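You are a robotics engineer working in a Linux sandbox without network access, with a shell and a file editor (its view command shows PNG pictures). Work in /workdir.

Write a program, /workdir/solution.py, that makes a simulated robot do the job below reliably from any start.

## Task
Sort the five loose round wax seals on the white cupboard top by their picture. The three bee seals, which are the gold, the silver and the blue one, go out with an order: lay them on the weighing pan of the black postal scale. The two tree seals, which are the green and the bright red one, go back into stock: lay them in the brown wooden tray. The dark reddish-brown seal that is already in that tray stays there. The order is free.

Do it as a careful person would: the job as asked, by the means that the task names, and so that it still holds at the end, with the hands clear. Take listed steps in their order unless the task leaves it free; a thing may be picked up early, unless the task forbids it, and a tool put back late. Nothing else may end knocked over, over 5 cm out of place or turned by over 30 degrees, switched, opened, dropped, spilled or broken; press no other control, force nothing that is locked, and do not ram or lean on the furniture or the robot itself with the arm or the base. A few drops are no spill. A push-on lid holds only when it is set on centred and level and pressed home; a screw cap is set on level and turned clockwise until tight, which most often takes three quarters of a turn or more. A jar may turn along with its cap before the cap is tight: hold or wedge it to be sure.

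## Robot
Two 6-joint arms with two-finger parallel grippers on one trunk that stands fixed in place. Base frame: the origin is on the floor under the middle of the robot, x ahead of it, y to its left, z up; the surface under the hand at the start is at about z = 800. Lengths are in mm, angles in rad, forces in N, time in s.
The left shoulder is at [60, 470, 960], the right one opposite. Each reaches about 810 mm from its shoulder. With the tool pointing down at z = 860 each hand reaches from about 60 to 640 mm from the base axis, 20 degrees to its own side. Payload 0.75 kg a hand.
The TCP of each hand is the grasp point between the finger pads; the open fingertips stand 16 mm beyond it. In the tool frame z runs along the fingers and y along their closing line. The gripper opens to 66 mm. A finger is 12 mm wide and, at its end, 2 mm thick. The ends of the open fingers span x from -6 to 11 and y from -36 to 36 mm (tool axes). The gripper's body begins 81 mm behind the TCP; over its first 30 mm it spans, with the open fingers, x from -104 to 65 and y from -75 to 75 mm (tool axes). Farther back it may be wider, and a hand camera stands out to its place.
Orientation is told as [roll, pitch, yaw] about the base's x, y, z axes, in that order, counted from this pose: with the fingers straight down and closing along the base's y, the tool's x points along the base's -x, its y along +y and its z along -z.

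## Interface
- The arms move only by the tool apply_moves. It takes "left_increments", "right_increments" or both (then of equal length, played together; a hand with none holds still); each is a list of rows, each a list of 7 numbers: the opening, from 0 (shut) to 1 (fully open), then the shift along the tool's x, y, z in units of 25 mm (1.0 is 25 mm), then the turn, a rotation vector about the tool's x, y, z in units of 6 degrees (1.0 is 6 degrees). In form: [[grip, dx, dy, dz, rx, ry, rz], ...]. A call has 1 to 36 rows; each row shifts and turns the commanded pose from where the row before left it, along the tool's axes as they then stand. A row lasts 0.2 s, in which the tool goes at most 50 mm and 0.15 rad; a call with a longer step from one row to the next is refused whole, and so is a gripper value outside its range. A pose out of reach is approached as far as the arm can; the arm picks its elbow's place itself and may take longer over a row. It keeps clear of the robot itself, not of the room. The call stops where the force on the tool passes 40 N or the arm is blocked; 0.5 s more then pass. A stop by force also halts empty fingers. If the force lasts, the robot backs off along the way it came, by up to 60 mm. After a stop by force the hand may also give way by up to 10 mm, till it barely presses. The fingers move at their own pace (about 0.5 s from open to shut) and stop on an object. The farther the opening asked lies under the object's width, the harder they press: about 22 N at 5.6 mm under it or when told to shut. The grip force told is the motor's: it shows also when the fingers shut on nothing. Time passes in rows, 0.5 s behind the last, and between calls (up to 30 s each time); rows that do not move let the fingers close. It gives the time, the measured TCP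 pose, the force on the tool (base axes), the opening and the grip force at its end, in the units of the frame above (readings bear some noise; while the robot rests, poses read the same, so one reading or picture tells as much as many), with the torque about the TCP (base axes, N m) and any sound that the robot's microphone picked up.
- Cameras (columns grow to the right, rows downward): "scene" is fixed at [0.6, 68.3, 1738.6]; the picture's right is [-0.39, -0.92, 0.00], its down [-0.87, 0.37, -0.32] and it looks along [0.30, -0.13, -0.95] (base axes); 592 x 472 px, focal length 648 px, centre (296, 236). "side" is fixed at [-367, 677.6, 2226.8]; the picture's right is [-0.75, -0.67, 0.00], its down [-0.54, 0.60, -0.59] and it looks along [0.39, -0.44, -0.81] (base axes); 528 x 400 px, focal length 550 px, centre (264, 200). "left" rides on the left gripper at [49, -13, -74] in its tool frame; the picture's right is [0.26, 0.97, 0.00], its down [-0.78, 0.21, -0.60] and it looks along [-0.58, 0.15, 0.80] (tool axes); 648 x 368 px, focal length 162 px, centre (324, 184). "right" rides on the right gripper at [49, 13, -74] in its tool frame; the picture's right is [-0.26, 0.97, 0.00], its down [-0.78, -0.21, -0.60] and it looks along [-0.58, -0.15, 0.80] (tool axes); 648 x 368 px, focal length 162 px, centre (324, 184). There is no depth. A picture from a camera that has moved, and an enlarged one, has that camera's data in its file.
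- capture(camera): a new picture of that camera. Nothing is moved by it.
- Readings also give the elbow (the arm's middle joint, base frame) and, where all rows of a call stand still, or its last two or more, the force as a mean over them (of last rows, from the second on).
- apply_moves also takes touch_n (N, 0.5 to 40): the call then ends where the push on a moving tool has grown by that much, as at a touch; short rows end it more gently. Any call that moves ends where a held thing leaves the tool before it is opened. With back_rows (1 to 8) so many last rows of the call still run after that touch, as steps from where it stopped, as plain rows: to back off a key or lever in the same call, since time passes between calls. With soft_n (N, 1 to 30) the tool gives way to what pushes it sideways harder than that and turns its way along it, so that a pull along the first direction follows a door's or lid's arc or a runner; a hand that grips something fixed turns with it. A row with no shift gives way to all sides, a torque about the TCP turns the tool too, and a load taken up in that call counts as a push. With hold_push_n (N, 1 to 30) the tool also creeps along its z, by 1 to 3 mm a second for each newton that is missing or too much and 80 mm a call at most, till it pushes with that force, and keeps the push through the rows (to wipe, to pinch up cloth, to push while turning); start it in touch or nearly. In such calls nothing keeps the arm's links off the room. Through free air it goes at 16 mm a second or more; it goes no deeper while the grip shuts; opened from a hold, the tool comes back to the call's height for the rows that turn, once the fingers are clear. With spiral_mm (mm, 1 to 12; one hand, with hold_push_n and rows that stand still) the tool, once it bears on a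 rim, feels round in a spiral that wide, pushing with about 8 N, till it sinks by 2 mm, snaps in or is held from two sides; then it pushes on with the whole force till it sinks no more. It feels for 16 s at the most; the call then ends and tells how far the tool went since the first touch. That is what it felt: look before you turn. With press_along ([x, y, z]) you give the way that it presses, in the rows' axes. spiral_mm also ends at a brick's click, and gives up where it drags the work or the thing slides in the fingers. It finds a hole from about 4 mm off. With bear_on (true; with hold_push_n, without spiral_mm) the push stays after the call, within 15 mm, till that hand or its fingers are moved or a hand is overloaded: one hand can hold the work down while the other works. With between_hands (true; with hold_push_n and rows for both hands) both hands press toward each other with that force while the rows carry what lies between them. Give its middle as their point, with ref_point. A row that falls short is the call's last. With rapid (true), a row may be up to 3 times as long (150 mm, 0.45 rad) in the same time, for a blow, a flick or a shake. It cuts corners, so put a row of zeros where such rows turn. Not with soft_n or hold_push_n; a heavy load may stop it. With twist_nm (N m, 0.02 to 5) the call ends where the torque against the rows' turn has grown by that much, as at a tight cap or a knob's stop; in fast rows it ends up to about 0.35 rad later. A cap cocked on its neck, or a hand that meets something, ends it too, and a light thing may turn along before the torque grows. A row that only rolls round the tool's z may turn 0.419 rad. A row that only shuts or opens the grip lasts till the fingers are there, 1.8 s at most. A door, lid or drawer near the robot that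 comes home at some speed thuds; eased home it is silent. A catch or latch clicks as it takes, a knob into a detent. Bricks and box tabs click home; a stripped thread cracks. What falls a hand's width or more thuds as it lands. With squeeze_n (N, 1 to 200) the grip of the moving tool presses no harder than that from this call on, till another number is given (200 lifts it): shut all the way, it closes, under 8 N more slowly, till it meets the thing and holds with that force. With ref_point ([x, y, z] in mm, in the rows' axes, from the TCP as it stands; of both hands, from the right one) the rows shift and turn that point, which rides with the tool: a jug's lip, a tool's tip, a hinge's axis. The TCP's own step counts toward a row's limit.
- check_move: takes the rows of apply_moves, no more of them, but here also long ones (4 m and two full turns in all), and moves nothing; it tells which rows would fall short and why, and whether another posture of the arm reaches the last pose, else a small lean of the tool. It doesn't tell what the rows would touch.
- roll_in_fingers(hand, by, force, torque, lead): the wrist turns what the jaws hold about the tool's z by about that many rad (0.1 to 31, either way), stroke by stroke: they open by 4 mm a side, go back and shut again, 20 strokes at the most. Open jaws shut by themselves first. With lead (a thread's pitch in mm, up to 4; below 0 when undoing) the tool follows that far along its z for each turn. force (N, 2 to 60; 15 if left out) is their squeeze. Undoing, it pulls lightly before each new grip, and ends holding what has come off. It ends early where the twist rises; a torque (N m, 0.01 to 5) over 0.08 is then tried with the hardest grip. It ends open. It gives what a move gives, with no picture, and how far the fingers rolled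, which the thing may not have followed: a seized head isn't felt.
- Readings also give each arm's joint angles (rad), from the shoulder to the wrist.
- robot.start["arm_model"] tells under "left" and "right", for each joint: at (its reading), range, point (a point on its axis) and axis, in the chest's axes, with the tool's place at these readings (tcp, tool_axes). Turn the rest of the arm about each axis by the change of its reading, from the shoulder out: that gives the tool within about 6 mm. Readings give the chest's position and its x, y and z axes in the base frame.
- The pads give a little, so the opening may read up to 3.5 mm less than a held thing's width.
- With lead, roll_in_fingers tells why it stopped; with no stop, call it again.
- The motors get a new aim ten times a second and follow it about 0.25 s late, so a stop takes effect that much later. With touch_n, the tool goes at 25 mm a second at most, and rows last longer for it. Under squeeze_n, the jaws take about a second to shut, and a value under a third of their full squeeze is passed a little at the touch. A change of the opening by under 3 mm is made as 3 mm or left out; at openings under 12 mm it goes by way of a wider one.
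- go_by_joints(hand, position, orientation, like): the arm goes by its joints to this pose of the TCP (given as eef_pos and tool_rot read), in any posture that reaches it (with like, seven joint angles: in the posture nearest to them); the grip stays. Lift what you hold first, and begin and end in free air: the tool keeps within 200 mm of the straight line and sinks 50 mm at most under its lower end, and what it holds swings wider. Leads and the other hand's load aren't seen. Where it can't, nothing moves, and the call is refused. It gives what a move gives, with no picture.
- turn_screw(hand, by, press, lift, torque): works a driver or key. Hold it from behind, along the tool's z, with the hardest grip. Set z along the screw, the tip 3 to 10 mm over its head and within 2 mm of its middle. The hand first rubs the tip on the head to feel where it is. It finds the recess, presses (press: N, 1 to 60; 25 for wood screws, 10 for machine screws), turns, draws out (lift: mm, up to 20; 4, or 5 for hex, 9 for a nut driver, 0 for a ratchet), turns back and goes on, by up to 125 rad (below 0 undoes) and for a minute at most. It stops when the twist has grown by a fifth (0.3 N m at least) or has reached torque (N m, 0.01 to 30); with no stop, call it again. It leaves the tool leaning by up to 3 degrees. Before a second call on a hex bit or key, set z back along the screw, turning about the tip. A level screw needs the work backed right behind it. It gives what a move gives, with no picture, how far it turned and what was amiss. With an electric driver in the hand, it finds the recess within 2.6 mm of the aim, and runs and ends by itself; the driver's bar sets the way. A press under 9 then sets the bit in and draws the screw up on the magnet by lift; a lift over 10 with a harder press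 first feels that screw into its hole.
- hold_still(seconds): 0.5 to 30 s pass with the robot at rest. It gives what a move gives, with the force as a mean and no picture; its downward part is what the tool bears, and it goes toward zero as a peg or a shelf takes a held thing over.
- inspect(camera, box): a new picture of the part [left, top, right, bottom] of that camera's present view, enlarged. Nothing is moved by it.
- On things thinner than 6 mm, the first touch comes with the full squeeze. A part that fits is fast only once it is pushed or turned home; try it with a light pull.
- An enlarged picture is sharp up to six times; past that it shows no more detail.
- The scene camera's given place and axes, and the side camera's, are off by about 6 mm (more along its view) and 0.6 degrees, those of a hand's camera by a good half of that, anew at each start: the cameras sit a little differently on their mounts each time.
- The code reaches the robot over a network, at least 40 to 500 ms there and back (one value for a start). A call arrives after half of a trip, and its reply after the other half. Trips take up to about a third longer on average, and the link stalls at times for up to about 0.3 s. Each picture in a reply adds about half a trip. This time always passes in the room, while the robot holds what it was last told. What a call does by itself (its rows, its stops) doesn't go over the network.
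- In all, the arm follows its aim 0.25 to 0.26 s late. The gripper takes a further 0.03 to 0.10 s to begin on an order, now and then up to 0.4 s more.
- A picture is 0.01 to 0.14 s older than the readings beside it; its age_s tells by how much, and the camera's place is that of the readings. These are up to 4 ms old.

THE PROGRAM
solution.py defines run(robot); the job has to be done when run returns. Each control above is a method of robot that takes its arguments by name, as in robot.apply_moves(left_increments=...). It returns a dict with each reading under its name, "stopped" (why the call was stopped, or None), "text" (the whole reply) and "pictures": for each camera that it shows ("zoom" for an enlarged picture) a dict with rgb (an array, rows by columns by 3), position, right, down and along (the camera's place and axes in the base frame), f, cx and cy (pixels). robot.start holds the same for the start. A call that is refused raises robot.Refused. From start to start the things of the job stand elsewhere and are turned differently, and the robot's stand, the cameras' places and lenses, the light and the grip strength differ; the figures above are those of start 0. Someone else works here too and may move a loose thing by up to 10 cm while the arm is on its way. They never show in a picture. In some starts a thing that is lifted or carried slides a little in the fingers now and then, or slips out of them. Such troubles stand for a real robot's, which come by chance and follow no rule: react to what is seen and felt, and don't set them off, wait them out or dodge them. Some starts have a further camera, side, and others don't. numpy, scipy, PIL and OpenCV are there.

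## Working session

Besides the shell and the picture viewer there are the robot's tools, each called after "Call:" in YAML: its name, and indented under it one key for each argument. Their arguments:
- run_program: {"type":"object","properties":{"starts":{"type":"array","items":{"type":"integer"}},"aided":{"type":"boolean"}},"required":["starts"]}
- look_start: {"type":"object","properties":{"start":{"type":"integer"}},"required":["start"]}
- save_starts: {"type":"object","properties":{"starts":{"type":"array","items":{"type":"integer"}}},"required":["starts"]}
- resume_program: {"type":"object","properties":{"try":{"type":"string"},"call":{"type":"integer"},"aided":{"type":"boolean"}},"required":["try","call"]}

Start 0 reads:
clock: 0.0
left_eef_pos: [370.0, 194.6, 1022.5]
left_tool_rot: [0.007, 0.009, -0.002]
left_ft_force: [-0.2, 0.1, -0.6]
left_wrist_torque: [0.0, -0.01, -0.03]
left_grip_width: 65.9
left_grip_force: 0.1
left_joint angles: [0.726, 0.199, 0.0, 1.438, 0.002, 1.517, 0.724]
left_elbow: [147.8, 391.8, 1242.1]
right_eef_pos: [331.5, -124.6, 1007.5]
right_tool_rot: [-0.011, 0.007, 0.0]
right_ft_force: [-0.8, -0.4, 0.2]
right_wrist_torque: [0.02, 0.03, 0.0]
right_grip_width: 65.9
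right_grip_force: 0.0
right_joint angles: [0.904, 0.29, 0.0, 1.358, 0.0, 1.508, 0.904]
right_elbow: [147.9, -357.9, 1230.1]
chest position: [0.2, 0.2, 960.0]
chest axes: [[1.0, 0.0, 0.0], [0.0, 1.0, 0.0], [0.0, 0.0, 1.0]]
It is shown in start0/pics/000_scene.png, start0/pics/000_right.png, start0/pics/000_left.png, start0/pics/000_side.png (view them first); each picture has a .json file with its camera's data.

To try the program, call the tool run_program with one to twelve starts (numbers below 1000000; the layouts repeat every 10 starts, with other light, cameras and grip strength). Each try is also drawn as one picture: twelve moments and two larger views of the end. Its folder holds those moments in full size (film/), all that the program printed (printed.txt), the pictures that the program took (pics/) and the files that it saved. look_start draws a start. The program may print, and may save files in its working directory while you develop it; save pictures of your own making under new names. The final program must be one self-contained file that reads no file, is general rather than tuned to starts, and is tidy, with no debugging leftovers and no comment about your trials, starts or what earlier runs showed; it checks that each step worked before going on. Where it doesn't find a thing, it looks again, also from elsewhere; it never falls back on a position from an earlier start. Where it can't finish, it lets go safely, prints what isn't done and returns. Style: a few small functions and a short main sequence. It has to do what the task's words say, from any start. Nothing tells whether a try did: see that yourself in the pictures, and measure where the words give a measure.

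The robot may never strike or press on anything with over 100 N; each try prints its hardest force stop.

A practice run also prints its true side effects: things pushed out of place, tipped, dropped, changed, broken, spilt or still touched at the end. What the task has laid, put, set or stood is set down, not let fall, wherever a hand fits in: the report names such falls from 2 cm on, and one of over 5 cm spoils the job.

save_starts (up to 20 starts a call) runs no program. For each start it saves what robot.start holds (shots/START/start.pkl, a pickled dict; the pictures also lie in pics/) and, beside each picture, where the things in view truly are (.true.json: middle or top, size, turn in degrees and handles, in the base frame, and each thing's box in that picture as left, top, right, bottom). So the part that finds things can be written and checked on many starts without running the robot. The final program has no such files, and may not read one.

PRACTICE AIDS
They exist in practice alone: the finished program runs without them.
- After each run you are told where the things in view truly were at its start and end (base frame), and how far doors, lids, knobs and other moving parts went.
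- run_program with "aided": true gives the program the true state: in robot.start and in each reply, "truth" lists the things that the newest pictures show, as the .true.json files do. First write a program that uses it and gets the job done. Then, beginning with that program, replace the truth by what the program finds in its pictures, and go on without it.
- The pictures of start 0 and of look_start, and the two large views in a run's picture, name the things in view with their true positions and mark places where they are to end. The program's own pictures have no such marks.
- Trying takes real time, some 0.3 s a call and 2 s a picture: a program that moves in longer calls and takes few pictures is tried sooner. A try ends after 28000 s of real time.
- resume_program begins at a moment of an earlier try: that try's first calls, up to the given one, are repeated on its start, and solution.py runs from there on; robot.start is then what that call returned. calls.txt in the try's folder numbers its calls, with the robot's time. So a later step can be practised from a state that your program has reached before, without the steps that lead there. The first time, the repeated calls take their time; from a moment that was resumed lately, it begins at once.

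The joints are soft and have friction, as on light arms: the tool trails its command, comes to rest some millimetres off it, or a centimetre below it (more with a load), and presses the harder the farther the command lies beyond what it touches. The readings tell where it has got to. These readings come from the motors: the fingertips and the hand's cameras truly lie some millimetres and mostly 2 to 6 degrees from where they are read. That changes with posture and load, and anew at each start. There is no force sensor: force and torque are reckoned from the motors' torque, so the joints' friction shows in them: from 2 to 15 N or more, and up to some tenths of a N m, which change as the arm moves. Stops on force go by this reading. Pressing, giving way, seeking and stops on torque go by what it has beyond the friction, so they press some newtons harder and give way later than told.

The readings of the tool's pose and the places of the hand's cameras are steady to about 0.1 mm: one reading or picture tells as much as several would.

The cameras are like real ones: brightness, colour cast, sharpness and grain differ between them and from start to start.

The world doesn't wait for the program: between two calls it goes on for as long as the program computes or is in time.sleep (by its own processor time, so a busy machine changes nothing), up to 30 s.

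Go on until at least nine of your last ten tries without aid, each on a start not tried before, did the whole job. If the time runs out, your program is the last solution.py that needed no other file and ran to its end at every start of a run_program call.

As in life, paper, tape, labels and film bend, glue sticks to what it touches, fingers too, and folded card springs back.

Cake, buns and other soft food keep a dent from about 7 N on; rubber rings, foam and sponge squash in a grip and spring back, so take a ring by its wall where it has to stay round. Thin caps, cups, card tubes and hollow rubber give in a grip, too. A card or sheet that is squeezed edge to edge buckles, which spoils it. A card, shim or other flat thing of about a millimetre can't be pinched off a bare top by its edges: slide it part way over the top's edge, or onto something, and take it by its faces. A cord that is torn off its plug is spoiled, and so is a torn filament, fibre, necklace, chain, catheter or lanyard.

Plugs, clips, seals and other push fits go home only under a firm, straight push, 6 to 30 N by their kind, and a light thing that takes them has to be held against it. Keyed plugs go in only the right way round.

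```bash
cd /workdir; ls -laR . | head -50; cat start0/pics/*.json; python3 -V; nproc; free -g
```

```text
.:
total 16
drwxr-xr-x  4 agent agent 4096 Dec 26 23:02 .
drwxr-xr-x 22 root  root  4096 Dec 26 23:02 ..
drwxr-xr-x  2 agent agent 4096 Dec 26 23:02 pics
drwxr-xr-x  3 agent agent 4096 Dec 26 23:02 start0

./pics:
total 8
drwxr-xr-x 2 agent agent 4096 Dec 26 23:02 .
drwxr-xr-x 4 agent agent 4096 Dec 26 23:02 ..

./start0:
total 12
drwxr-xr-x 3 agent agent 4096 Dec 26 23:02 .
drwxr-xr-x 4 agent agent 4096 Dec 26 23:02 ..
drwxr-xr-x 2 agent agent 4096 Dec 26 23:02 pics

./start0/pics:
total 1408
drwxr-xr-x 2 agent agent   4096 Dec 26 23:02 .
drwxr-xr-x 3 agent agent   4096 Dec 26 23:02 ..
-rw-r--r-- 1 agent agent    194 Jan  1  1970 000_left.json
-rw-r--r-- 1 agent agent 317995 Jan  1  1970 000_left.png
-rw-r--r-- 1 agent agent    197 Jan  1  1970 000_right.json
-rw-r--r-- 1 agent agent 347411 Jan  1  1970 000_right.png
-rw-r--r-- 1 agent agent    193 Jan  1  1970 000_scene.json
-rw-r--r-- 1 agent agent 383711 Jan  1  1970 000_scene.png
-rw-r--r-- 1 agent agent    197 Jan  1  1970 000_side.json
-rw-r--r-- 1 agent agent 362981 Jan  1  1970 000_side.png
{"position": [321.8, 181.6, 1096.5], "right": [-0.2548, 0.967, 0.0076], "down": [0.7807, 0.2012, 0.5917], "along": [0.5705, 0.1566, -0.8062], "f": 162.5, "cx": 324.0, "cy": 184.0, "age_s": 0.03}{"position": [284.8, -111.0, 1082.5], "right": [0.256, 0.9666, -0.013], "down": [0.7797, -0.1985, 0.5939], "along": [0.5714, -0.1621, -0.8044], "f": 162.5, "cx": 324.0, "cy": 184.0, "age_s": 0.038}{"position": [0.6, 68.3, 1738.6], "right": [-0.3877, -0.9218, 0.0], "down": [-0.8721, 0.3667, -0.324], "along": [0.2987, -0.1256, -0.9461], "f": 648.4, "cx": 296.0, "cy": 236.0, "age_s": 0.053}{"position": [-367.0, 677.6, 2226.8], "right":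 [-0.7451, -0.667, 0.0], "down": [-0.5387, 0.6018, -0.5896], "along": [0.3933, -0.4393, -0.8077], "f": 549.5, "cx": 264.0, "cy": 200.0, "age_s": 0.076}Python 3.13.15
2
               total        used        free      shared  buff/cache   available
Mem:               3           0           3           0           0           3
Swap:              0           0           0
```

View /workdir/start0/pics/000_scene.png

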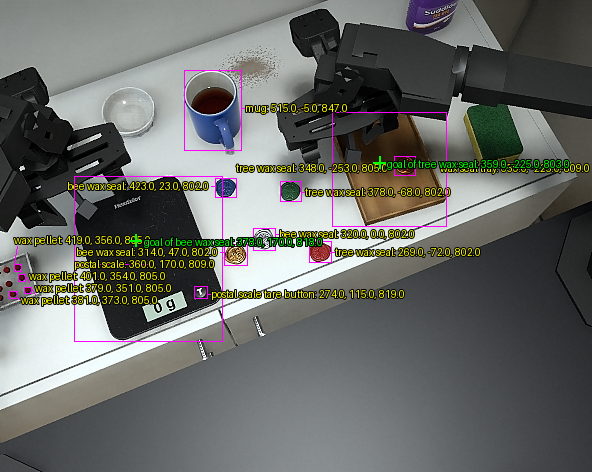

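View /workdir/start0/pics/000_right.png

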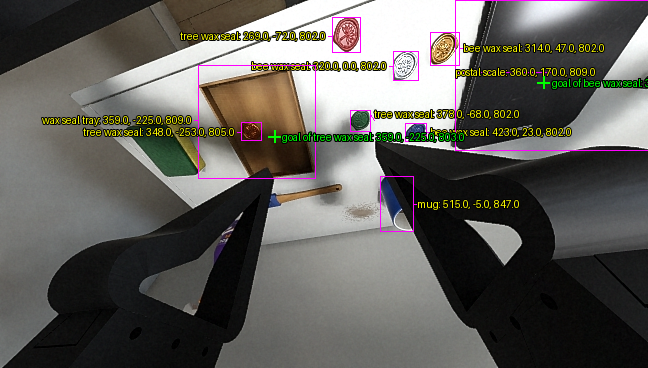

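View /workdir/start0/pics/000_left.png

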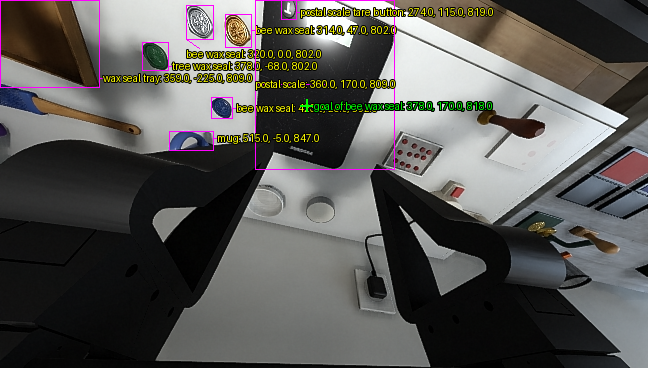

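View /workdir/start0/pics/000_side.png

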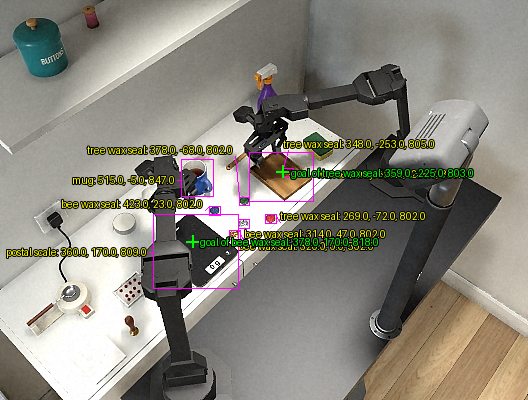

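Call:
save_starts:
  starts: [0,1,2,3,4,5,6,7,8,9,10,11,12,13,14,15,16,17,18,19]

```text
shots/0: start.pkl, pics/000_scene.true.json, pics/000_right.true.json, pics/000_left.true.json, pics/000_side.true.json
shots/1: start.pkl, pics/000_scene.true.json, pics/000_right.true.json, pics/000_left.true.json, pics/000_side.true.json
shots/2: start.pkl, pics/000_scene.true.json, pics/000_right.true.json, pics/000_left.true.json, pics/000_side.true.json
shots/3: start.pkl, pics/000_scene.true.json, pics/000_right.true.json, pics/000_left.true.json, pics/000_side.true.json
shots/4: start.pkl, pics/000_scene.true.json, pics/000_right.true.json, pics/000_left.true.json, pics/000_side.true.json
shots/5: start.pkl, pics/000_scene.true.json, pics/000_right.true.json, pics/000_left.true.json, pics/000_side.true.json
shots/6: start.pkl, pics/000_scene.true.json, pics/000_right.true.json, pics/000_left.true.json, pics/000_side.true.json
shots/7: start.pkl, pics/000_scene.true.json, pics/000_right.true.json, pics/000_left.true.json, pics/000_side.true.json
shots/8: start.pkl, pics/000_scene.true.json, pics/000_right.true.json, pics/000_left.true.json, pics/000_side.true.json
shots/9: start.pkl, pics/000_scene.true.json, pics/000_right.true.json, pics/000_left.true.json, pics/000_side.true.json
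shots/10: start.pkl, pics/000_scene.true.json, pics/000_right.true.json, pics/000_left.true.json, pics/000_side.true.json
shots/11: start.pkl, pics/000_scene.true.json, pics/000_right.true.json, pics/000_left.true.json, pics/000_side.true.json
shots/12: start.pkl, pics/000_scene.true.json, pics/000_right.true.json, pics/000_left.true.json, pics/000_side.true.json
shots/13: start.pkl, pics/000_scene.true.json, pics/000_right.true.json, pics/000_left.true.json, pics/000_side.true.json
shots/14: start.pkl, pics/000_scene.true.json, pics/000_right.true.json, pics/000_left.true.json, pics/000_side.true.json
shots/15: start.pkl, pics/000_scene.true.json, pics/000_right.true.json, pics/000_left.true.json, pics/000_side.true.json
shots/16: start.pkl, pics/000_scene.true.json, pics/000_right.true.json, pics/000_left.true.json, pics/000_side.true.json
shots/17: start.pkl, pics/000_scene.true.json, pics/000_right.true.json, pics/000_left.true.json, pics/000_side.true.json
shots/18: start.pkl, pics/000_scene.true.json, pics/000_right.true.json, pics/000_left.true.json, pics/000_side.true.json
shots/19: start.pkl, pics/000_scene.true.json, pics/000_right.true.json, pics/000_left.true.json, pics/000_side.true.json
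```

```bash
cd /workdir; ls shots/0 shots/0/pics; cat shots/0/pics/000_scene.true.json; echo; python3 -c "
import pickle, numpy as np
d=pickle.load(open('shots/0/start.pkl','rb'))
for k,v in d.items():
    if k=='pictures':
        for c,p in v.items(): print(c,{a:(b if a!='rgb' else b.shape) for a,b in p.items()})
    else: print(k,repr(v))
"; pip list 2>/dev/null
```

```text
shots/0:
pics
start.pkl

shots/0/pics:
000_left.json
000_left.png
000_left.true.json
000_right.json
000_right.png
000_right.true.json
000_scene.json
000_scene.png
000_scene.true.json
000_side.json
000_side.png
000_side.true.json
{"time_s": 0.0, "things": [{"name": "bee wax seal", "centre": [314.0, 47.0, 802.0], "size": [32.0, 32.0, 4.0], "yaw": -59.0, "tilt": 0, "foot_top_z": [800.0, 804.0], "box": [224, 244, 247, 265]}, {"name": "postal scale pan", "top": [378.0, 170.0, 818.0], "size": [146.0, 140.0], "yaw": -90.0}, {"name": "bee wax seal", "centre": [320.0, 0.0, 802.0], "size": [32.0, 32.0, 4.0], "yaw": -1.0, "tilt": 0, "foot_top_z": [800.0, 804.0], "box": [253, 228, 275, 250]}, {"name": "bee wax seal", "centre": [423.0, 23.0, 802.0], "size": [32.0, 32.0, 4.0], "yaw": -167.0, "tilt": 0, "foot_top_z": [800.0, 804.0], "box": [215, 178, 236, 197]}, {"name": "tree wax seal", "centre": [269.0, -72.0, 802.0], "size": [32.0, 33.0, 4.0], "yaw": 14.0, "tilt": 0, "foot_top_z": [800.0, 804.0], "box": [309, 241, 331, 262]}, {"name": "wax seal tray", "top": [359.0, -225.0, 803.0], "size": [164.0, 124.0], "yaw": 175.0}, {"name": "tree wax seal", "centre": [378.0, -68.0, 802.0], "size": [33.0, 32.0, 4.0], "yaw": 130.0, "tilt": 0, "foot_top_z": [800.0, 804.0], "box": [280, 181, 301, 201]}, {"name": "postal scale", "centre": [360.0, 170.0, 809.0], "size": [170.0, 220.0, 18.0], "yaw": -90.0, "tilt": 0, "foot_top_z":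 [800.0, 818.0], "box": [74, 176, 222, 341]}, {"name": "wax seal tray", "centre": [359.0, -225.0, 809.0], "size": [170.0, 130.0, 18.0], "yaw": 175.0, "tilt": 0, "foot_top_z": [800.0, 818.0], "box": [332, 112, 446, 226]}, {"name": "postal scale tare button", "centre": [274.0, 115.0, 819.0], "handles": [[274.0, 115.0, 821.0]], "moves": "slides", "axis": [0.0, 0.0, -1.0], "now": -0.0, "shut_open": [0.0, 2.0], "box": [194, 286, 207, 298]}, {"name": "tree wax seal", "centre": [348.0, -253.0, 805.0], "size": [32.0, 32.0, 4.0], "yaw": 15.0, "tilt": 0, "foot_top_z": [803.0, 807.0], "box": [394, 156, 415, 175]}, {"name": "wax pellet", "centre": [379.0, 351.0, 805.0], "size": [10.0, 10.0, 5.0], "yaw": -39.0, "tilt": 0, "foot_top_z": [803.0, 808.0], "box": [24, 287, 31, 293]}, {"name": "wax pellet", "centre": [401.0, 354.0, 805.0], "size": [10.0, 10.0, 5.0], "yaw": 29.0, "tilt": 0, "foot_top_z": [803.0, 808.0], "box": [18, 274, 25, 281]}, {"name": "wax pellet", "centre": [419.0, 356.0, 805.0], "size": [10.0, 10.0, 5.0], "yaw": 97.0, "tilt": 0, "foot_top_z": [803.0, 808.0], "box": [14, 264, 21, 271]}, {"name": "mug", "centre": [515.0, -5.0, 847.0], "size": [116.0, 78.0, 95.0], "yaw": 180.0, "tilt": 0, "foot_top_z": [800.0, 895.0], "handles": [[461.0, -5.0, 855.0]], "box": [184, 70, 241, 150]}, {"name": "wax pellet", "centre": [381.0, 373.0, 805.0], "size": [10.0, 10.0, 5.0], "yaw": -56.0, "tilt": 0, "foot_top_z": [803.0, 808.0], "box": [9, 291, 17, 298]}]}
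stopped None
text 'clock: 0.0\nleft_eef_pos: [370.0, 194.6, 1022.5]\nleft_tool_rot: [0.007, 0.009, -0.002]\nleft_ft_force: [-0.2, 0.1, -0.6]\nleft_wrist_torque: [0.0, -0.01, -0.03]\nleft_grip_width: 65.9\nleft_grip_force: 0.1\nleft_joint angles: [0.726, 0.199, 0.0, 1.438, 0.002, 1.517, 0.724]\nleft_elbow: [147.8, 391.8, 1242.1]\nright_eef_pos: [331.5, -124.6, 1007.5]\nright_tool_rot: [-0.011, 0.007, 0.0]\nright_ft_force: [-0.8, -0.4, 0.2]\nright_wrist_torque: [0.02, 0.03, 0.0]\nright_grip_width: 65.9\nright_grip_force: 0.0\nright_joint angles: [0.904, 0.29, 0.0, 1.358, 0.0, 1.508, 0.904]\nright_elbow: [147.9, -357.9, 1230.1]\nchest position: [0.2, 0.2, 960.0]\nchest axes: [[1.0, 0.0, 0.0], [0.0, 1.0, 0.0], [0.0, 0.0, 1.0]]'
clock 0.0
left_eef_pos [370.0, 194.6, 1022.5]
left_tool_rot [0.007, 0.009, -0.002]
left_ft_force [-0.2, 0.1, -0.6]
left_wrist_torque [0.0, -0.01, -0.03]
left_grip_width 65.9
left_grip_force 0.1
left_joint angles [0.726, 0.199, 0.0, 1.438, 0.002, 1.517, 0.724]
left_elbow [147.8, 391.8, 1242.1]
right_eef_pos [331.5, -124.6, 1007.5]
right_tool_rot [-0.011, 0.007, 0.0]
right_ft_force [-0.8, -0.4, 0.2]
right_wrist_torque [0.02, 0.03, 0.0]
right_grip_width 65.9
right_grip_force 0.0
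right_joint angles [0.904, 0.29, 0.0, 1.358, 0.0, 1.508, 0.904]
right_elbow [147.9, -357.9, 1230.1]
chest position [0.2, 0.2, 960.0]
chest axes [[1.0, 0.0, 0.0], [0.0, 1.0, 0.0], [0.0, 0.0, 1.0]]
scene {'position': array([6.0000e-01, 6.8300e+01, 1.7386e+03]), 'right': array([-0.3877, -0.9218,  0.    ]), 'down': array([-0.8721,  0.3667, -0.324 ]), 'along': array([ 0.2987, -0.1256, -0.9461]), 'f': 648.4, 'cx': 296.0, 'cy': 236.0, 'age_s': 0.053, 'rgb': (472, 592, 3)}
right {'position': array([ 284.8, -111. , 1082.5]), 'right': array([ 0.256 ,  0.9666, -0.013 ]), 'down': array([ 0.7797, -0.1985,  0.5939]), 'along': array([ 0.5714, -0.1621, -0.8044]), 'f': 162.5, 'cx': 324.0, 'cy': 184.0, 'age_s': 0.038, 'rgb': (368, 648, 3)}
left {'position': array([ 321.8,  181.6, 1096.5]), 'right': array([-0.2548,  0.967 ,  0.0076]), 'down': array([0.7807, 0.2012, 0.5917]), 'along': array([ 0.5705,  0.1566, -0.8062]), 'f': 162.5, 'cx': 324.0, 'cy': 184.0, 'age_s': 0.03, 'rgb': (368, 648, 3)}
side {'position': array([-367. ,  677.6, 2226.8]), 'right': array([-0.7451, -0.667 ,  0.    ]), 'down': array([-0.5387,  0.6018, -0.5896]), 'along': array([ 0.3933, -0.4393, -0.8077]), 'f': 549.5, 'cx': 264.0, 'cy': 200.0, 'age_s': 0.076, 'rgb': (400, 528, 3)}
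arm_model {'left': {'at': [0.72571, 0.19897, 0.0, 1.43885, 0.00122, 1.51599, 0.72396], 'range': [[-3.05433, 3.05433], [-1.81514, 1.22173], [0.0, 0.0], [0.03491, 3.10669], [-3.05433, 3.05433], [-1.8326, 2.19911], [-3.05433, 3.05433]], 'point': [[60.0, 470.0, -48.0], [60.0, 470.0, 0.0], [60.0, 470.0, 0.0], [148.0, 391.9, 282.3], [297.3, 259.5, 268.9], [371.9, 193.3, 262.3], [370.9, 194.0, 157.5]], 'axis': [[0.0, 0.0, -1.0], [0.6637, 0.748, 0.0], [0.0, 0.0, 0.0], [0.6637, 0.748, 0.0], [-0.7464, 0.6622, 0.0669], [0.6636, 0.7481, -0.0012], [0.0099, -0.0072, 0.9999]], 'slides': [False, False, False, False, False, False, False], 'tcp': [370.0, 194.7, 62.5], 'tool_axes': [[-1.0, 0.0009, 0.0091], [0.0009, 1.0, 0.0072], [-0.0091, 0.0072, -0.9999]]}, 'right': {'at': [0.90478, 0.2899, 0.0, 1.35804, 0.00017, 1.50709, 0.90373], 'range': [[-3.05433, 3.05433], [-1.81514, 1.22173], [0.0, 0.0], [0.03491, 3.10669], [-3.05433, 3.05433], [-1.8326, 2.19911], [-3.05433, 3.05433]], 'point': [[60.0, -470.0, -48.1], [60.0, -470.0, 0.0], [60.0, -470.0, 0.0], [148.2, -357.7, 270.5], [271.4, -200.9, 255.1], [333.0, -122.5, 247.4], [332.1, -123.6, 142.6]], 'axis': [[0.0, 0.0, 1.0], [-0.7863, 0.6178, 0.0], [0.0, 0.0, 0.0], [-0.7863, 0.6178, 0.0], [0.616, 0.784, -0.077], [-0.7863, 0.6178, 0.0003], [-0.0085, -0.0104, -0.9999]], 'slides': [False, False, False, False, False, False, False], 'tcp': [331.4, -124.6, 47.6], 'tool_axes': [[-1.0, -0.0004, 0.0077], [-0.0004, 0.9999, -0.0104], [-0.0077, -0.0104, -0.9999]]}}
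```

```bash
cd /workdir; mkdir -p dev; python3 -c "
import pickle, numpy as np
from PIL import Image
for g in range(2):
  for h in range(2):
    W=Image.new('RGB',(3*640,2*490))
    for i in range(5):
        s=g*10+h*5+i
        d=pickle.load(open(f'shots/{s}/start.pkl','rb'))
        p=d['pictures']['scene']
        print(s,p['rgb'].shape,p['f'],p['position'],p['along'],d['left_eef_pos'],d['right_eef_pos'], d['chest position'] if 'chest position' in d else None)
        W.paste(Image.fromarray(p['rgb']),((i%3)*640,(i//3)*490))
    W.save(f'dev/scenes{g}{h}.png')
"
```

```text
0 (472, 592, 3) 648.4 [6.0000e-01 6.8300e+01 1.7386e+03] [ 0.2987 -0.1256 -0.9461] [370.0, 194.6, 1022.5] [331.5, -124.6, 1007.5] [0.2, 0.2, 960.0]
1 (472, 592, 3) 648.4 [ 409.3  -28.7 1790.5] [-0.1629 -0.0058 -0.9866] [375.0, 185.2, 998.1] [333.6, -117.5, 999.4] [-0.0, 0.1, 959.8]
2 (472, 592, 3) 648.4 [ -25.4 -185.4 1725.6] [ 0.3551  0.1642 -0.9203] [298.0, 191.5, 1089.2] [393.1, -142.3, 967.6] [0.1, 0.1, 960.1]
3 (472, 592, 3) 643.5 [ 359.6  -15.4 1787.9] [-0.1693 -0.0258 -0.9852] [315.2, 162.2, 1071.5] [340.8, -95.4, 1034.8] [0.1, 0.0, 960.1]
4 (472, 592, 3) 648.4 [1.600e+00 5.750e+01 1.748e+03] [ 0.2455 -0.046  -0.9683] [312.5, 166.8, 1079.1] [340.2, -96.7, 1010.4] [0.0, 0.1, 959.9]
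5 (472, 592, 3) 616.5 [ 427.8   23.3 1778.1] [-0.1237 -0.0854 -0.9886] [368.0, 198.5, 1026.2] [273.0, -97.0, 1084.9] [-0.0, -0.2, 960.1]
6 (472, 592, 3) 648.4 [  41.    99.6 1749. ] [ 0.1869 -0.1144 -0.9757] [343.0, 239.5, 1022.7] [342.5, -87.3, 967.7] [0.0, -0.2, 960.0]
7 (472, 592, 3) 585.0 [ 439.6  255.8 1747.6] [-0.1395 -0.2794 -0.95  ] [309.4, 173.0, 1097.4] [332.4, -121.6, 1053.1] [-0.2, 0.0, 960.1]
8 (472, 592, 3) 648.4 [ 453.3  155.5 2114.3] [-0.1881 -0.1197 -0.9748] [305.6, 178.7, 1075.2] [285.8, -50.0, 1061.0] [0.1, 0.1, 960.0]
9 (472, 592, 3) 630.3 [ 484.4   85.2 1755.9] [-0.1961 -0.1393 -0.9706] [375.5, 183.9, 1019.9] [334.9, -115.0, 1025.9] [-0.1, 0.1, 960.0]
10 (472, 592, 3) 648.4 [ -61.1 -133.2 1715.6] [ 0.3918  0.098  -0.9148] [328.6, 131.4, 1048.2] [379.9, -174.2, 994.5] [-0.0, 0.1, 960.1]
11 (472, 592, 3) 621.2 [ 336.  -146.8 1784. ] [-0.0393  0.0885 -0.9953] [359.6, 213.9, 1001.1] [323.7, -142.8, 994.8] [-0.0, 0.2, 960.0]
12 (472, 592, 3) 634.2 [ 238.1  123.6 1788.5] [-0.0316 -0.1001 -0.9945] [363.6, 253.1, 1019.7] [277.1, -86.9, 1078.9] [-0.1, 0.1, 960.0]
13 (472, 592, 3) 648.4 [-153.3 -252.7 2051.3] [ 0.33    0.1548 -0.9312] [312.8, 167.0, 1066.2] [340.9, -95.7, 1033.2] [-0.1, -0.1, 960.1]
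14 (472, 592, 3) 539.8 [ 431.9 -182.3 1736.6] [-0.1769  0.191  -0.9655] [314.6, 162.4, 1040.5] [270.5, -104.4, 1079.7] [-0.0, -0.1, 959.7]
15 (472, 592, 3) 637.5 [ 410.7   33.6 1780.6] [-0.0995 -0.0877 -0.9912] [361.9, 209.5, 1058.5] [331.0, -125.2, 1032.4] [0.1, 0.0, 960.0]
16 (472, 592, 3) 648.4 [ -43.7 -144.5 1716. ] [ 0.3818  0.1334 -0.9146] [399.5, 239.2, 1026.6] [327.9, -133.2, 1012.2] [0.0, 0.0, 960.1]
17 (472, 592, 3) 530.0 [ 204.7   18.9 1795.5] [ 0.1467  0.0191 -0.989 ] [421.5, 269.0, 1021.0] [329.0, -130.1, 1045.8] [-0.1, -0.1, 959.9]
18 (472, 592, 3) 626.4 [ 137.8  155.  1769.5] [ 0.1061 -0.1232 -0.9867] [409.0, 265.2, 1040.3] [342.9, -87.0, 990.9] [-0.2, 0.0, 960.1]
19 (472, 592, 3) 648.4 [ 407.7  122.8 1765.9] [-0.1212 -0.1663 -0.9786] [368.4, 198.2, 1040.1] [337.5, -107.5, 1001.2] [-0.0, 0.2, 960.1]
```

View /workdir/dev/scenes00.png

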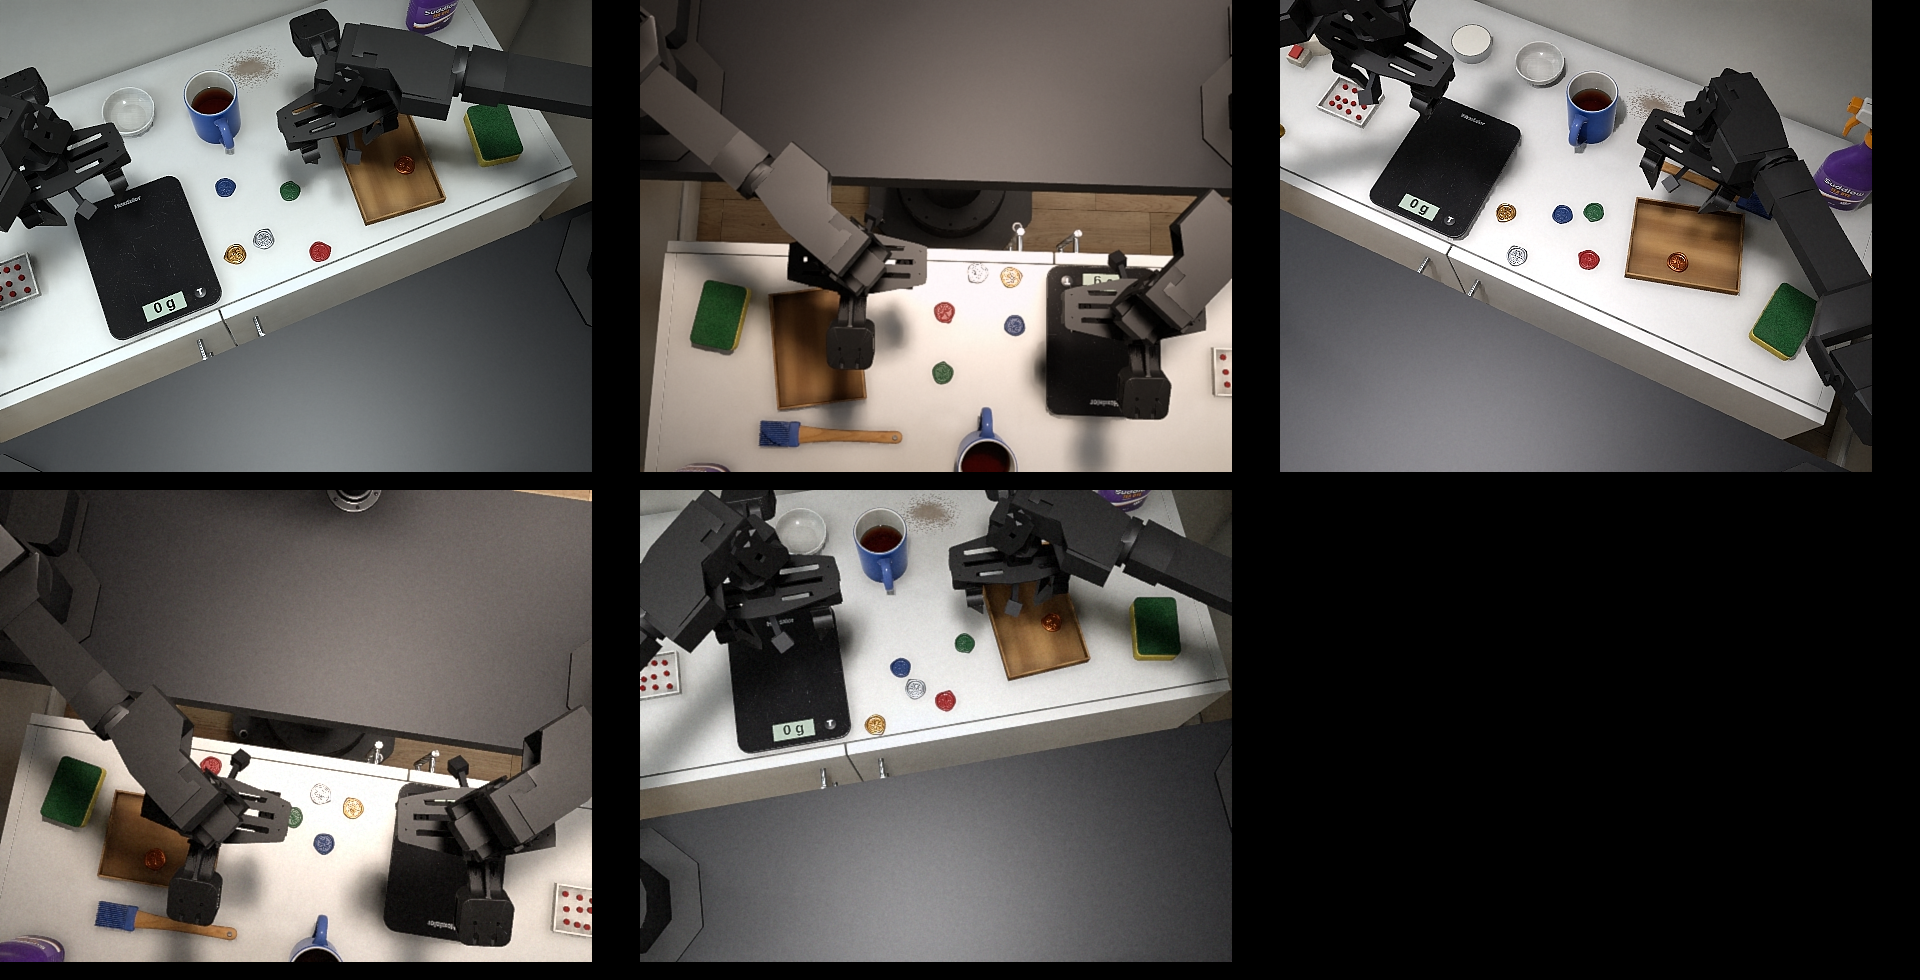

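View /workdir/dev/scenes01.png

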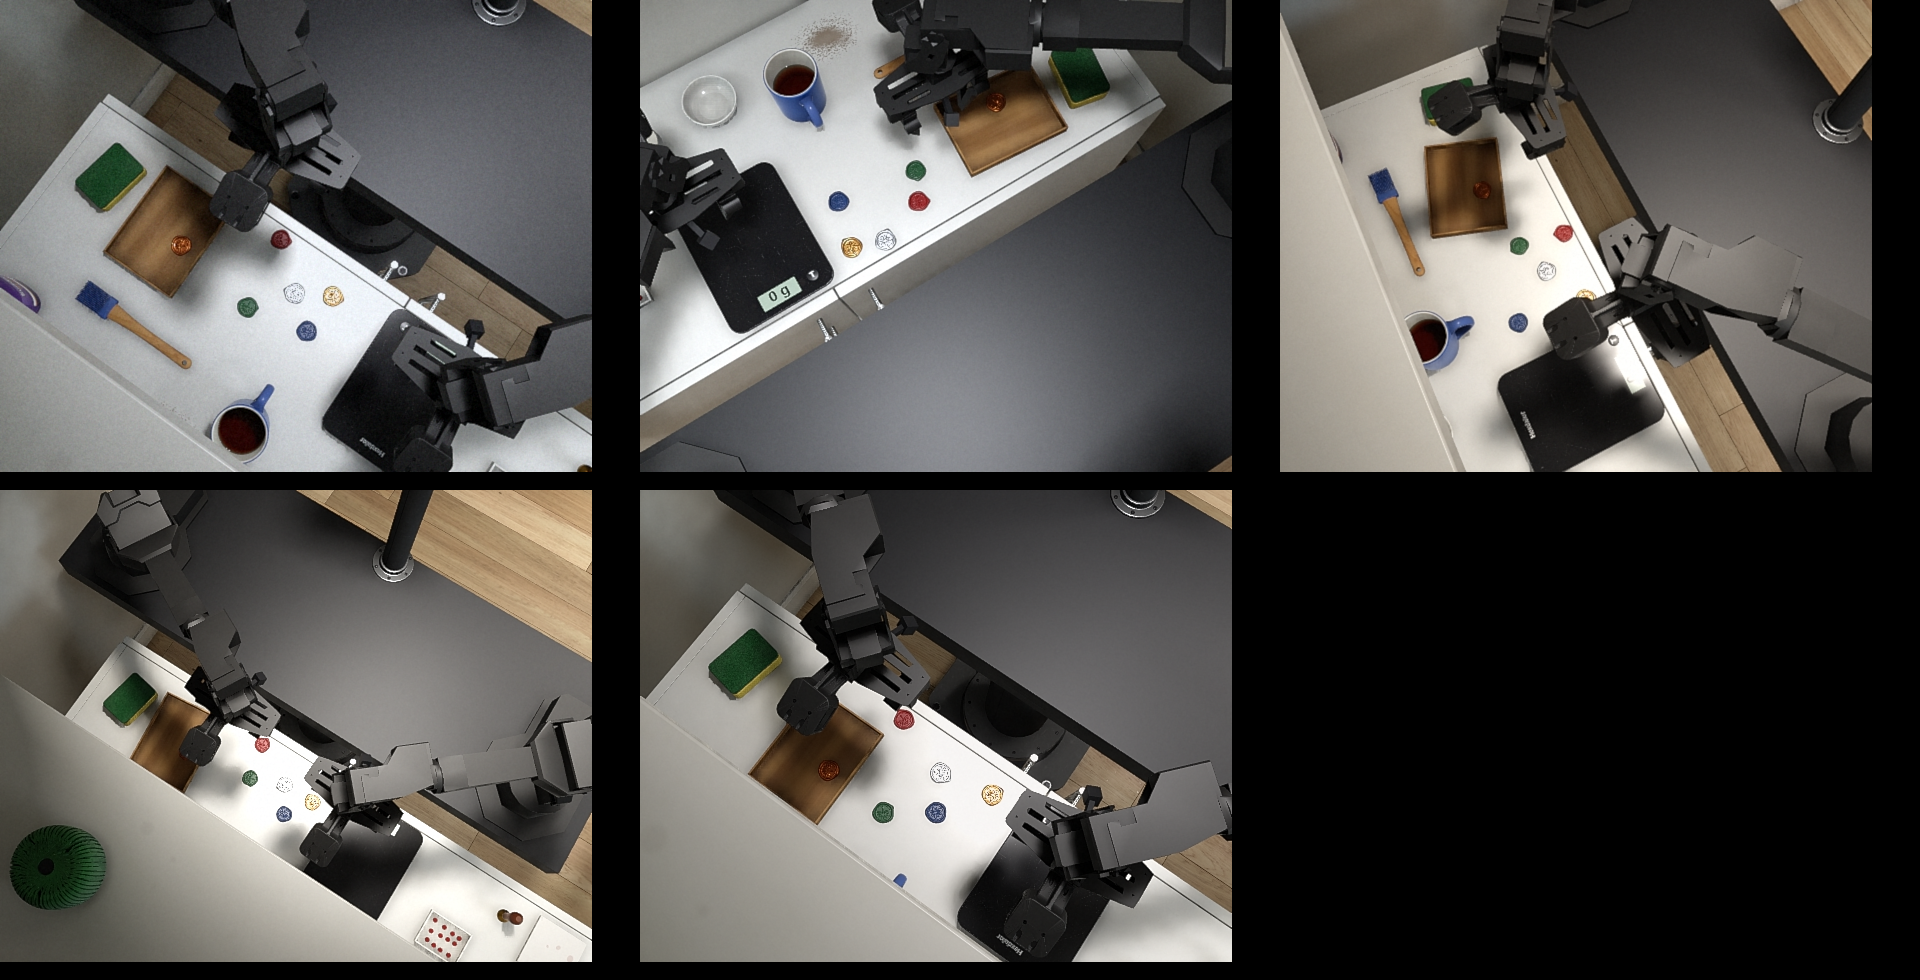

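```bash
cd /workdir; cat > dev/truth.py <<'E'
import json,glob
def truth(s):
    out=[];seen=set()
    for f in sorted(glob.glob(f'/workdir/shots/{s}/pics/*.true.json')):
        for t in json.load(open(f))['things']:
            k=(t['name'],tuple(t.get('centre',t.get('top'))))
            if k in seen: continue
            seen.add(k); out.append(t)
    return out
if __name__=='__main__':
  for s in range(20):
    print('---',s)
    for t in sorted(truth(s),key=lambda t:t['name']):
        if 'pellet' in t['name'] or 'button' in t['name']: continue
        if s>=12 and 'seal' not in t['name']: continue
        print('  ',t['name'],t.get('centre'),t.get('top'),t.get('size'),t.get('yaw'))
E
python3 dev/truth.py | head -170
```

```text
--- 0
   bee wax seal [314.0, 47.0, 802.0] None [32.0, 32.0, 4.0] -59.0
   bee wax seal [320.0, 0.0, 802.0] None [32.0, 32.0, 4.0] -1.0
   bee wax seal [423.0, 23.0, 802.0] None [32.0, 32.0, 4.0] -167.0
   mug [515.0, -5.0, 847.0] None [116.0, 78.0, 95.0] 180.0
   postal scale [360.0, 170.0, 809.0] None [170.0, 220.0, 18.0] -90.0
   postal scale pan None [378.0, 170.0, 818.0] [146.0, 140.0] -90.0
   tree wax seal [269.0, -72.0, 802.0] None [32.0, 33.0, 4.0] 14.0
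   tree wax seal [378.0, -68.0, 802.0] None [33.0, 32.0, 4.0] 130.0
   tree wax seal [348.0, -253.0, 805.0] None [32.0, 32.0, 4.0] 15.0
   wax seal tray None [359.0, -225.0, 803.0] [164.0, 124.0] 175.0
   wax seal tray [359.0, -225.0, 809.0] None [170.0, 130.0, 18.0] 175.0
--- 1
   bee wax seal [319.0, 83.0, 802.0] None [32.0, 32.0, 4.0] -43.0
   bee wax seal [314.0, 33.0, 802.0] None [32.0, 32.0, 4.0] 3.0
   bee wax seal [392.0, 90.0, 802.0] None [32.0, 32.0, 4.0] -144.0
   mug [565.0, 45.0, 847.0] None [116.0, 78.0, 95.0] 180.0
   postal scale [410.0, 220.0, 809.0] None [170.0, 220.0, 18.0] -90.0
   postal scale pan None [428.0, 220.0, 818.0] [146.0, 140.0] -90.0
   sponge [390.0, -350.0, 816.0] None None None
   tree wax seal [375.0, -17.0, 802.0] None [32.0, 33.0, 4.0] 132.0
   tree wax seal [466.0, -17.0, 802.0] None [33.0, 32.0, 4.0] -26.0
   tree wax seal [435.0, -175.0, 805.0] None [32.0, 32.0, 4.0] -151.0
   wax seal tray None [431.0, -205.0, 803.0] [164.0, 124.0] 9.0
   wax seal tray [431.0, -205.0, 809.0] None [170.0, 130.0, 18.0] 9.0
--- 2
   bee wax seal [329.0, 99.0, 802.0] None [32.0, 32.0, 4.0] 27.0
   bee wax seal [270.0, 50.0, 802.0] None [32.0, 32.0, 4.0] 92.0
   bee wax seal [364.0, 17.0, 802.0] None [32.0, 32.0, 4.0] -164.0
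   mug [515.0, 45.0, 847.0] None [116.0, 78.0, 95.0] 180.0
   paste brush [510.0, -180.0, 806.0] None [206.0, 36.0, 11.0] -90.0
   postal scale [360.0, 220.0, 809.0] None [170.0, 220.0, 18.0] -90.0
   postal scale pan None [378.0, 220.0, 818.0] [146.0, 140.0] -90.0
   sponge [340.0, -350.0, 816.0] None None None
   spray bottle [580.0, -350.0, 912.0] None [99.0, 52.0, 225.0] -90.0
   spray bottle trigger [580.0, -319.0, 980.0] None None None
   tree wax seal [312.0, -52.0, 802.0] None [32.0, 33.0, 4.0] -176.0
   tree wax seal [389.0, -27.0, 802.0] None [33.0, 32.0, 4.0] -15.0
   tree wax seal [364.0, -176.0, 805.0] None [32.0, 32.0, 4.0] -55.0
   wax seal tray None [394.0, -177.0, 803.0] [164.0, 124.0] 105.0
   wax seal tray [394.0, -177.0, 809.0] None [170.0, 130.0, 18.0] 105.0
--- 3
   bee wax seal [301.0, 71.0, 802.0] None [32.0, 32.0, 4.0] 70.0
   bee wax seal [286.0, 19.0, 802.0] None [32.0, 32.0, 4.0] 108.0
   bee wax seal [360.0, 35.0, 802.0] None [32.0, 32.0, 4.0] -66.0
   mug [515.0, 45.0, 847.0] None [116.0, 78.0, 95.0] 180.0
   paste brush [510.0, -180.0, 806.0] None [206.0, 36.0, 11.0] -90.0
   postal scale [360.0, 220.0, 809.0] None [170.0, 220.0, 18.0] -90.0
   postal scale pan None [378.0, 220.0, 818.0] [146.0, 140.0] -90.0
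   sponge [340.0, -350.0, 816.0] None None None
   tree wax seal [270.0, -154.0, 802.0] None [32.0, 33.0, 4.0] 8.0
   tree wax seal [328.0, -18.0, 802.0] None [33.0, 32.0, 4.0] 21.0
   tree wax seal [421.0, -214.0, 805.0] None [32.0, 32.0, 4.0] 109.0
   wax seal tray None [393.0, -205.0, 803.0] [164.0, 124.0] -91.0
   wax seal tray [393.0, -205.0, 809.0] None [170.0, 130.0, 18.0] -91.0
--- 4
   bee wax seal [266.0, 100.0, 802.0] None [32.0, 32.0, 4.0] 58.0
   bee wax seal [311.0, 31.0, 802.0] None [32.0, 32.0, 4.0] 70.0
   bee wax seal [350.0, 48.0, 802.0] None [32.0, 32.0, 4.0] -2.0
   mug [515.0, 45.0, 847.0] None [116.0, 78.0, 95.0] 180.0
   paste brush [510.0, -180.0, 806.0] None [206.0, 36.0, 11.0] -90.0
   postal scale [360.0, 220.0, 809.0] None [170.0, 220.0, 18.0] -90.0
   postal scale pan None [378.0, 220.0, 818.0] [146.0, 140.0] -90.0
   sponge [340.0, -350.0, 816.0] None None None
   spray bottle trigger [580.0, -319.0, 980.0] None None None
   tree wax seal [286.0, -11.0, 802.0] None [32.0, 33.0, 4.0] 70.0
   tree wax seal [373.0, -57.0, 802.0] None [33.0, 32.0, 4.0] -9.0
   tree wax seal [383.0, -199.0, 805.0] None [32.0, 32.0, 4.0] 24.0
   wax seal tray None [389.0, -170.0, 803.0] [164.0, 124.0] -176.0
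   wax seal tray [389.0, -170.0, 809.0] None [170.0, 130.0, 18.0] -176.0
--- 5
   bee wax seal [346.0, 47.0, 802.0] None [32.0, 32.0, 4.0] -43.0
   bee wax seal [376.0, -4.0, 802.0] None [32.0, 32.0, 4.0] -31.0
   bee wax seal [414.0, 44.0, 802.0] None [32.0, 32.0, 4.0] 8.0
   mug [565.0, 45.0, 847.0] None [116.0, 78.0, 95.0] 180.0
   postal scale [410.0, 220.0, 809.0] None [170.0, 220.0, 18.0] -90.0
   postal scale pan None [428.0, 220.0, 818.0] [146.0, 140.0] -90.0
   tree wax seal [318.0, -72.0, 802.0] None [32.0, 33.0, 4.0] -145.0
   tree wax seal [436.0, -54.0, 802.0] None [33.0, 32.0, 4.0] -83.0
   tree wax seal [416.0, -196.0, 805.0] None [32.0, 32.0, 4.0] -160.0
   wax seal tray None [408.0, -225.0, 803.0] [164.0, 124.0] 0.0
--- 6
   bee seal die [300.0, 510.0, 844.0] None [25.0, 25.0, 88.0] -90.0
   bee wax seal [285.0, 96.0, 802.0] None [32.0, 32.0, 4.0] -128.0
   bee wax seal [268.0, 48.0, 802.0] None [32.0, 32.0, 4.0] 1.0
   bee wax seal [358.0, 78.0, 802.0] None [32.0, 32.0, 4.0] 34.0
   mug [515.0, 45.0, 847.0] None [116.0, 78.0, 95.0] 180.0
   paste brush [510.0, -180.0, 806.0] None [206.0, 36.0, 11.0] -90.0
   postal scale [360.0, 220.0, 809.0] None [170.0, 220.0, 18.0] -90.0
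   postal scale pan None [378.0, 220.0, 818.0] [146.0, 140.0] -90.0
   sponge [340.0, -350.0, 816.0] None None None
   tree wax seal [295.0, -28.0, 802.0] None [32.0, 33.0, 4.0] -14.0
   tree wax seal [340.0, -50.0, 802.0] None [33.0, 32.0, 4.0] -41.0
   tree wax seal [372.0, -217.0, 805.0] None [32.0, 32.0, 4.0] 106.0
   wax seal tray None [344.0, -206.0, 803.0] [164.0, 124.0] -94.0
   wax seal tray [344.0, -206.0, 809.0] None [170.0, 130.0, 18.0] -94.0
--- 7
   bee wax seal [332.0, 82.0, 802.0] None [32.0, 32.0, 4.0] 20.0
   bee wax seal [371.0, 11.0, 802.0] None [32.0, 32.0, 4.0] -48.0
   bee wax seal [448.0, 69.0, 802.0] None [32.0, 32.0, 4.0] 16.0
   mug [565.0, 45.0, 847.0] None [116.0, 78.0, 95.0] 180.0
   paste brush [560.0, -180.0, 806.0] None [206.0, 36.0, 11.0] -90.0
   postal scale [410.0, 220.0, 809.0] None [170.0, 220.0, 18.0] -90.0
   postal scale pan None [428.0, 220.0, 818.0] [146.0, 140.0] -90.0
   sponge [390.0, -350.0, 816.0] None None None
   spray bottle trigger [630.0, -319.0, 980.0] None None None
   tree wax seal [314.0, -37.0, 802.0] None [32.0, 33.0, 4.0] 84.0
   tree wax seal [392.0, -50.0, 802.0] None [33.0, 32.0, 4.0] 169.0
   tree wax seal [407.0, -170.0, 805.0] None [32.0, 32.0, 4.0] -88.0
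   wax seal tray None [432.0, -187.0, 803.0] [164.0, 124.0] 72.0
   wax seal tray [432.0, -187.0, 809.0] None [170.0, 130.0, 18.0] 72.0
--- 8
   bee wax seal [315.0, 128.0, 802.0] None [32.0, 32.0, 4.0] 98.0
   bee wax seal [315.0, 63.0, 802.0] None [32.0, 32.0, 4.0] 8.0
   bee wax seal [366.0, 93.0, 802.0] None [32.0, 32.0, 4.0] 156.0
   mug [515.0, 95.0, 847.0] None [116.0, 78.0, 95.0] 180.0
   paste brush [510.0, -130.0, 806.0] None [206.0, 36.0, 11.0] -90.0
   postal scale [360.0, 270.0, 809.0] None [170.0, 220.0, 18.0] -90.0
   postal scale pan None [378.0, 270.0, 818.0] [146.0, 140.0] -90.0
   sponge [340.0, -300.0, 816.0] None None None
   spray bottle trigger [580.0, -269.0, 980.0] None None None
   tree wax seal [271.0, -22.0, 802.0] None [32.0, 33.0, 4.0] -86.0
   tree wax seal [342.0, -5.0, 802.0] None [33.0, 32.0, 4.0] -165.0
   tree wax seal [368.0, -144.0, 805.0] None [32.0, 32.0, 4.0] -154.0
   wax seal tray None [363.0, -173.0, 803.0] [164.0, 124.0] 6.0
   wax seal tray [363.0, -173.0, 809.0] None [170.0, 130.0, 18.0] 6.0
--- 9
   bee wax seal [336.0, 82.0, 802.0] None [32.0, 32.0, 4.0] 3.0
   bee wax seal [353.0, -2.0, 802.0] None [32.0, 32.0, 4.0] 129.0
   bee wax seal [407.0, 28.0, 802.0] None [32.0, 32.0, 4.0] -130.0
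   dye dish [645.0, 170.0, 815.0] None [85.0, 83.0, 30.0] -90.0
   mug [565.0, 45.0, 847.0] None [116.0, 78.0, 95.0] 180.0
   paste brush [560.0, -180.0, 806.0] None [206.0, 36.0, 11.0] -90.0
   postal scale [410.0, 220.0, 809.0] None [170.0, 220.0, 18.0] -90.0
   postal scale pan None [428.0, 220.0, 818.0] [146.0, 140.0] -90.0
   sponge [390.0, -350.0, 816.0] None None None
   tree wax seal [318.0, -97.0, 802.0] None [32.0, 33.0, 4.0] -15.0
   tree wax seal [453.0, -38.0, 802.0] None [33.0, 32.0, 4.0] -46.0
   tree wax seal [450.0, -142.0, 805.0] None [32.0, 32.0, 4.0] -160.0
   wax seal tray None [441.0, -171.0, 803.0] [164.0, 124.0] 0.0
   wax seal tray [441.0, -171.0, 809.0] None [170.0, 130.0, 18.0] 0.0
--- 10
   bee wax seal [314.0, 47.0, 802.0] None [32.0, 32.0, 4.0] -60.0
   bee wax seal [320.0, 0.0, 802.0] None [32.0, 32.0, 4.0] -1.0
   bee wax seal [423.0, 23.0, 802.0] None [32.0, 32.0, 4.0] -167.0
   mug [515.0, -5.0, 847.0] None [116.0, 78.0, 95.0] 180.0
   paste brush [510.0, -230.0, 806.0] None [206.0, 36.0, 11.0] -90.0
   postal scale [360.0, 170.0, 809.0] None [170.0, 220.0, 18.0] -90.0
   postal scale pan None [378.0, 170.0, 818.0] [146.0, 140.0] -90.0
   sponge [340.0, -400.0, 816.0] None None None
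   spray bottle [580.0, -400.0, 912.0] None [99.0, 52.0, 225.0] -90.0
   spray bottle trigger [580.0, -369.0, 980.0] None None None
   tree wax seal [269.0, -72.0, 802.0] None [32.0, 33.0, 4.0] 14.0
   tree wax seal [378.0, -68.0, 802.0] None [33.0, 32.0, 4.0] 130.0
   tree wax seal [348.0, -253.0, 805.0] None [32.0, 32.0, 4.0] 15.0
   wax seal tray None [359.0, -225.0, 803.0] [164.0, 124.0] 175.0
   wax seal tray [359.0, -225.0, 809.0] None [170.0, 130.0, 18.0] 175.0
--- 11
   bee wax seal [319.0, 83.0, 802.0] None [32.0, 32.0, 4.0] -43.0
   bee wax seal [314.0, 33.0, 802.0] None [32.0, 32.0, 4.0] 3.0
   bee wax seal [392.0, 90.0, 802.0] None [32.0, 32.0, 4.0] -144.0
   mug [565.0, 45.0, 847.0] None [116.0, 78.0, 95.0] 180.0
   paste brush [560.0, -180.0, 806.0] None [206.0, 36.0, 11.0] -90.0
   postal scale [410.0, 220.0, 809.0] None [170.0, 220.0, 18.0] -90.0
   postal scale pan None [428.0, 220.0, 818.0] [146.0, 140.0] -90.0
   sponge [390.0, -350.0, 816.0] None None None
   tree wax seal [375.0, -17.0, 802.0] None [32.0, 33.0, 4.0] 132.0
   tree wax seal [466.0, -17.0, 802.0] None [33.0, 32.0, 4.0] -26.0
   tree wax seal [435.0, -175.0, 805.0] None [32.0, 32.0, 4.0] -151.0
   wax seal tray None [431.0, -205.0, 803.0] [164.0, 124.0] 9.0
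```

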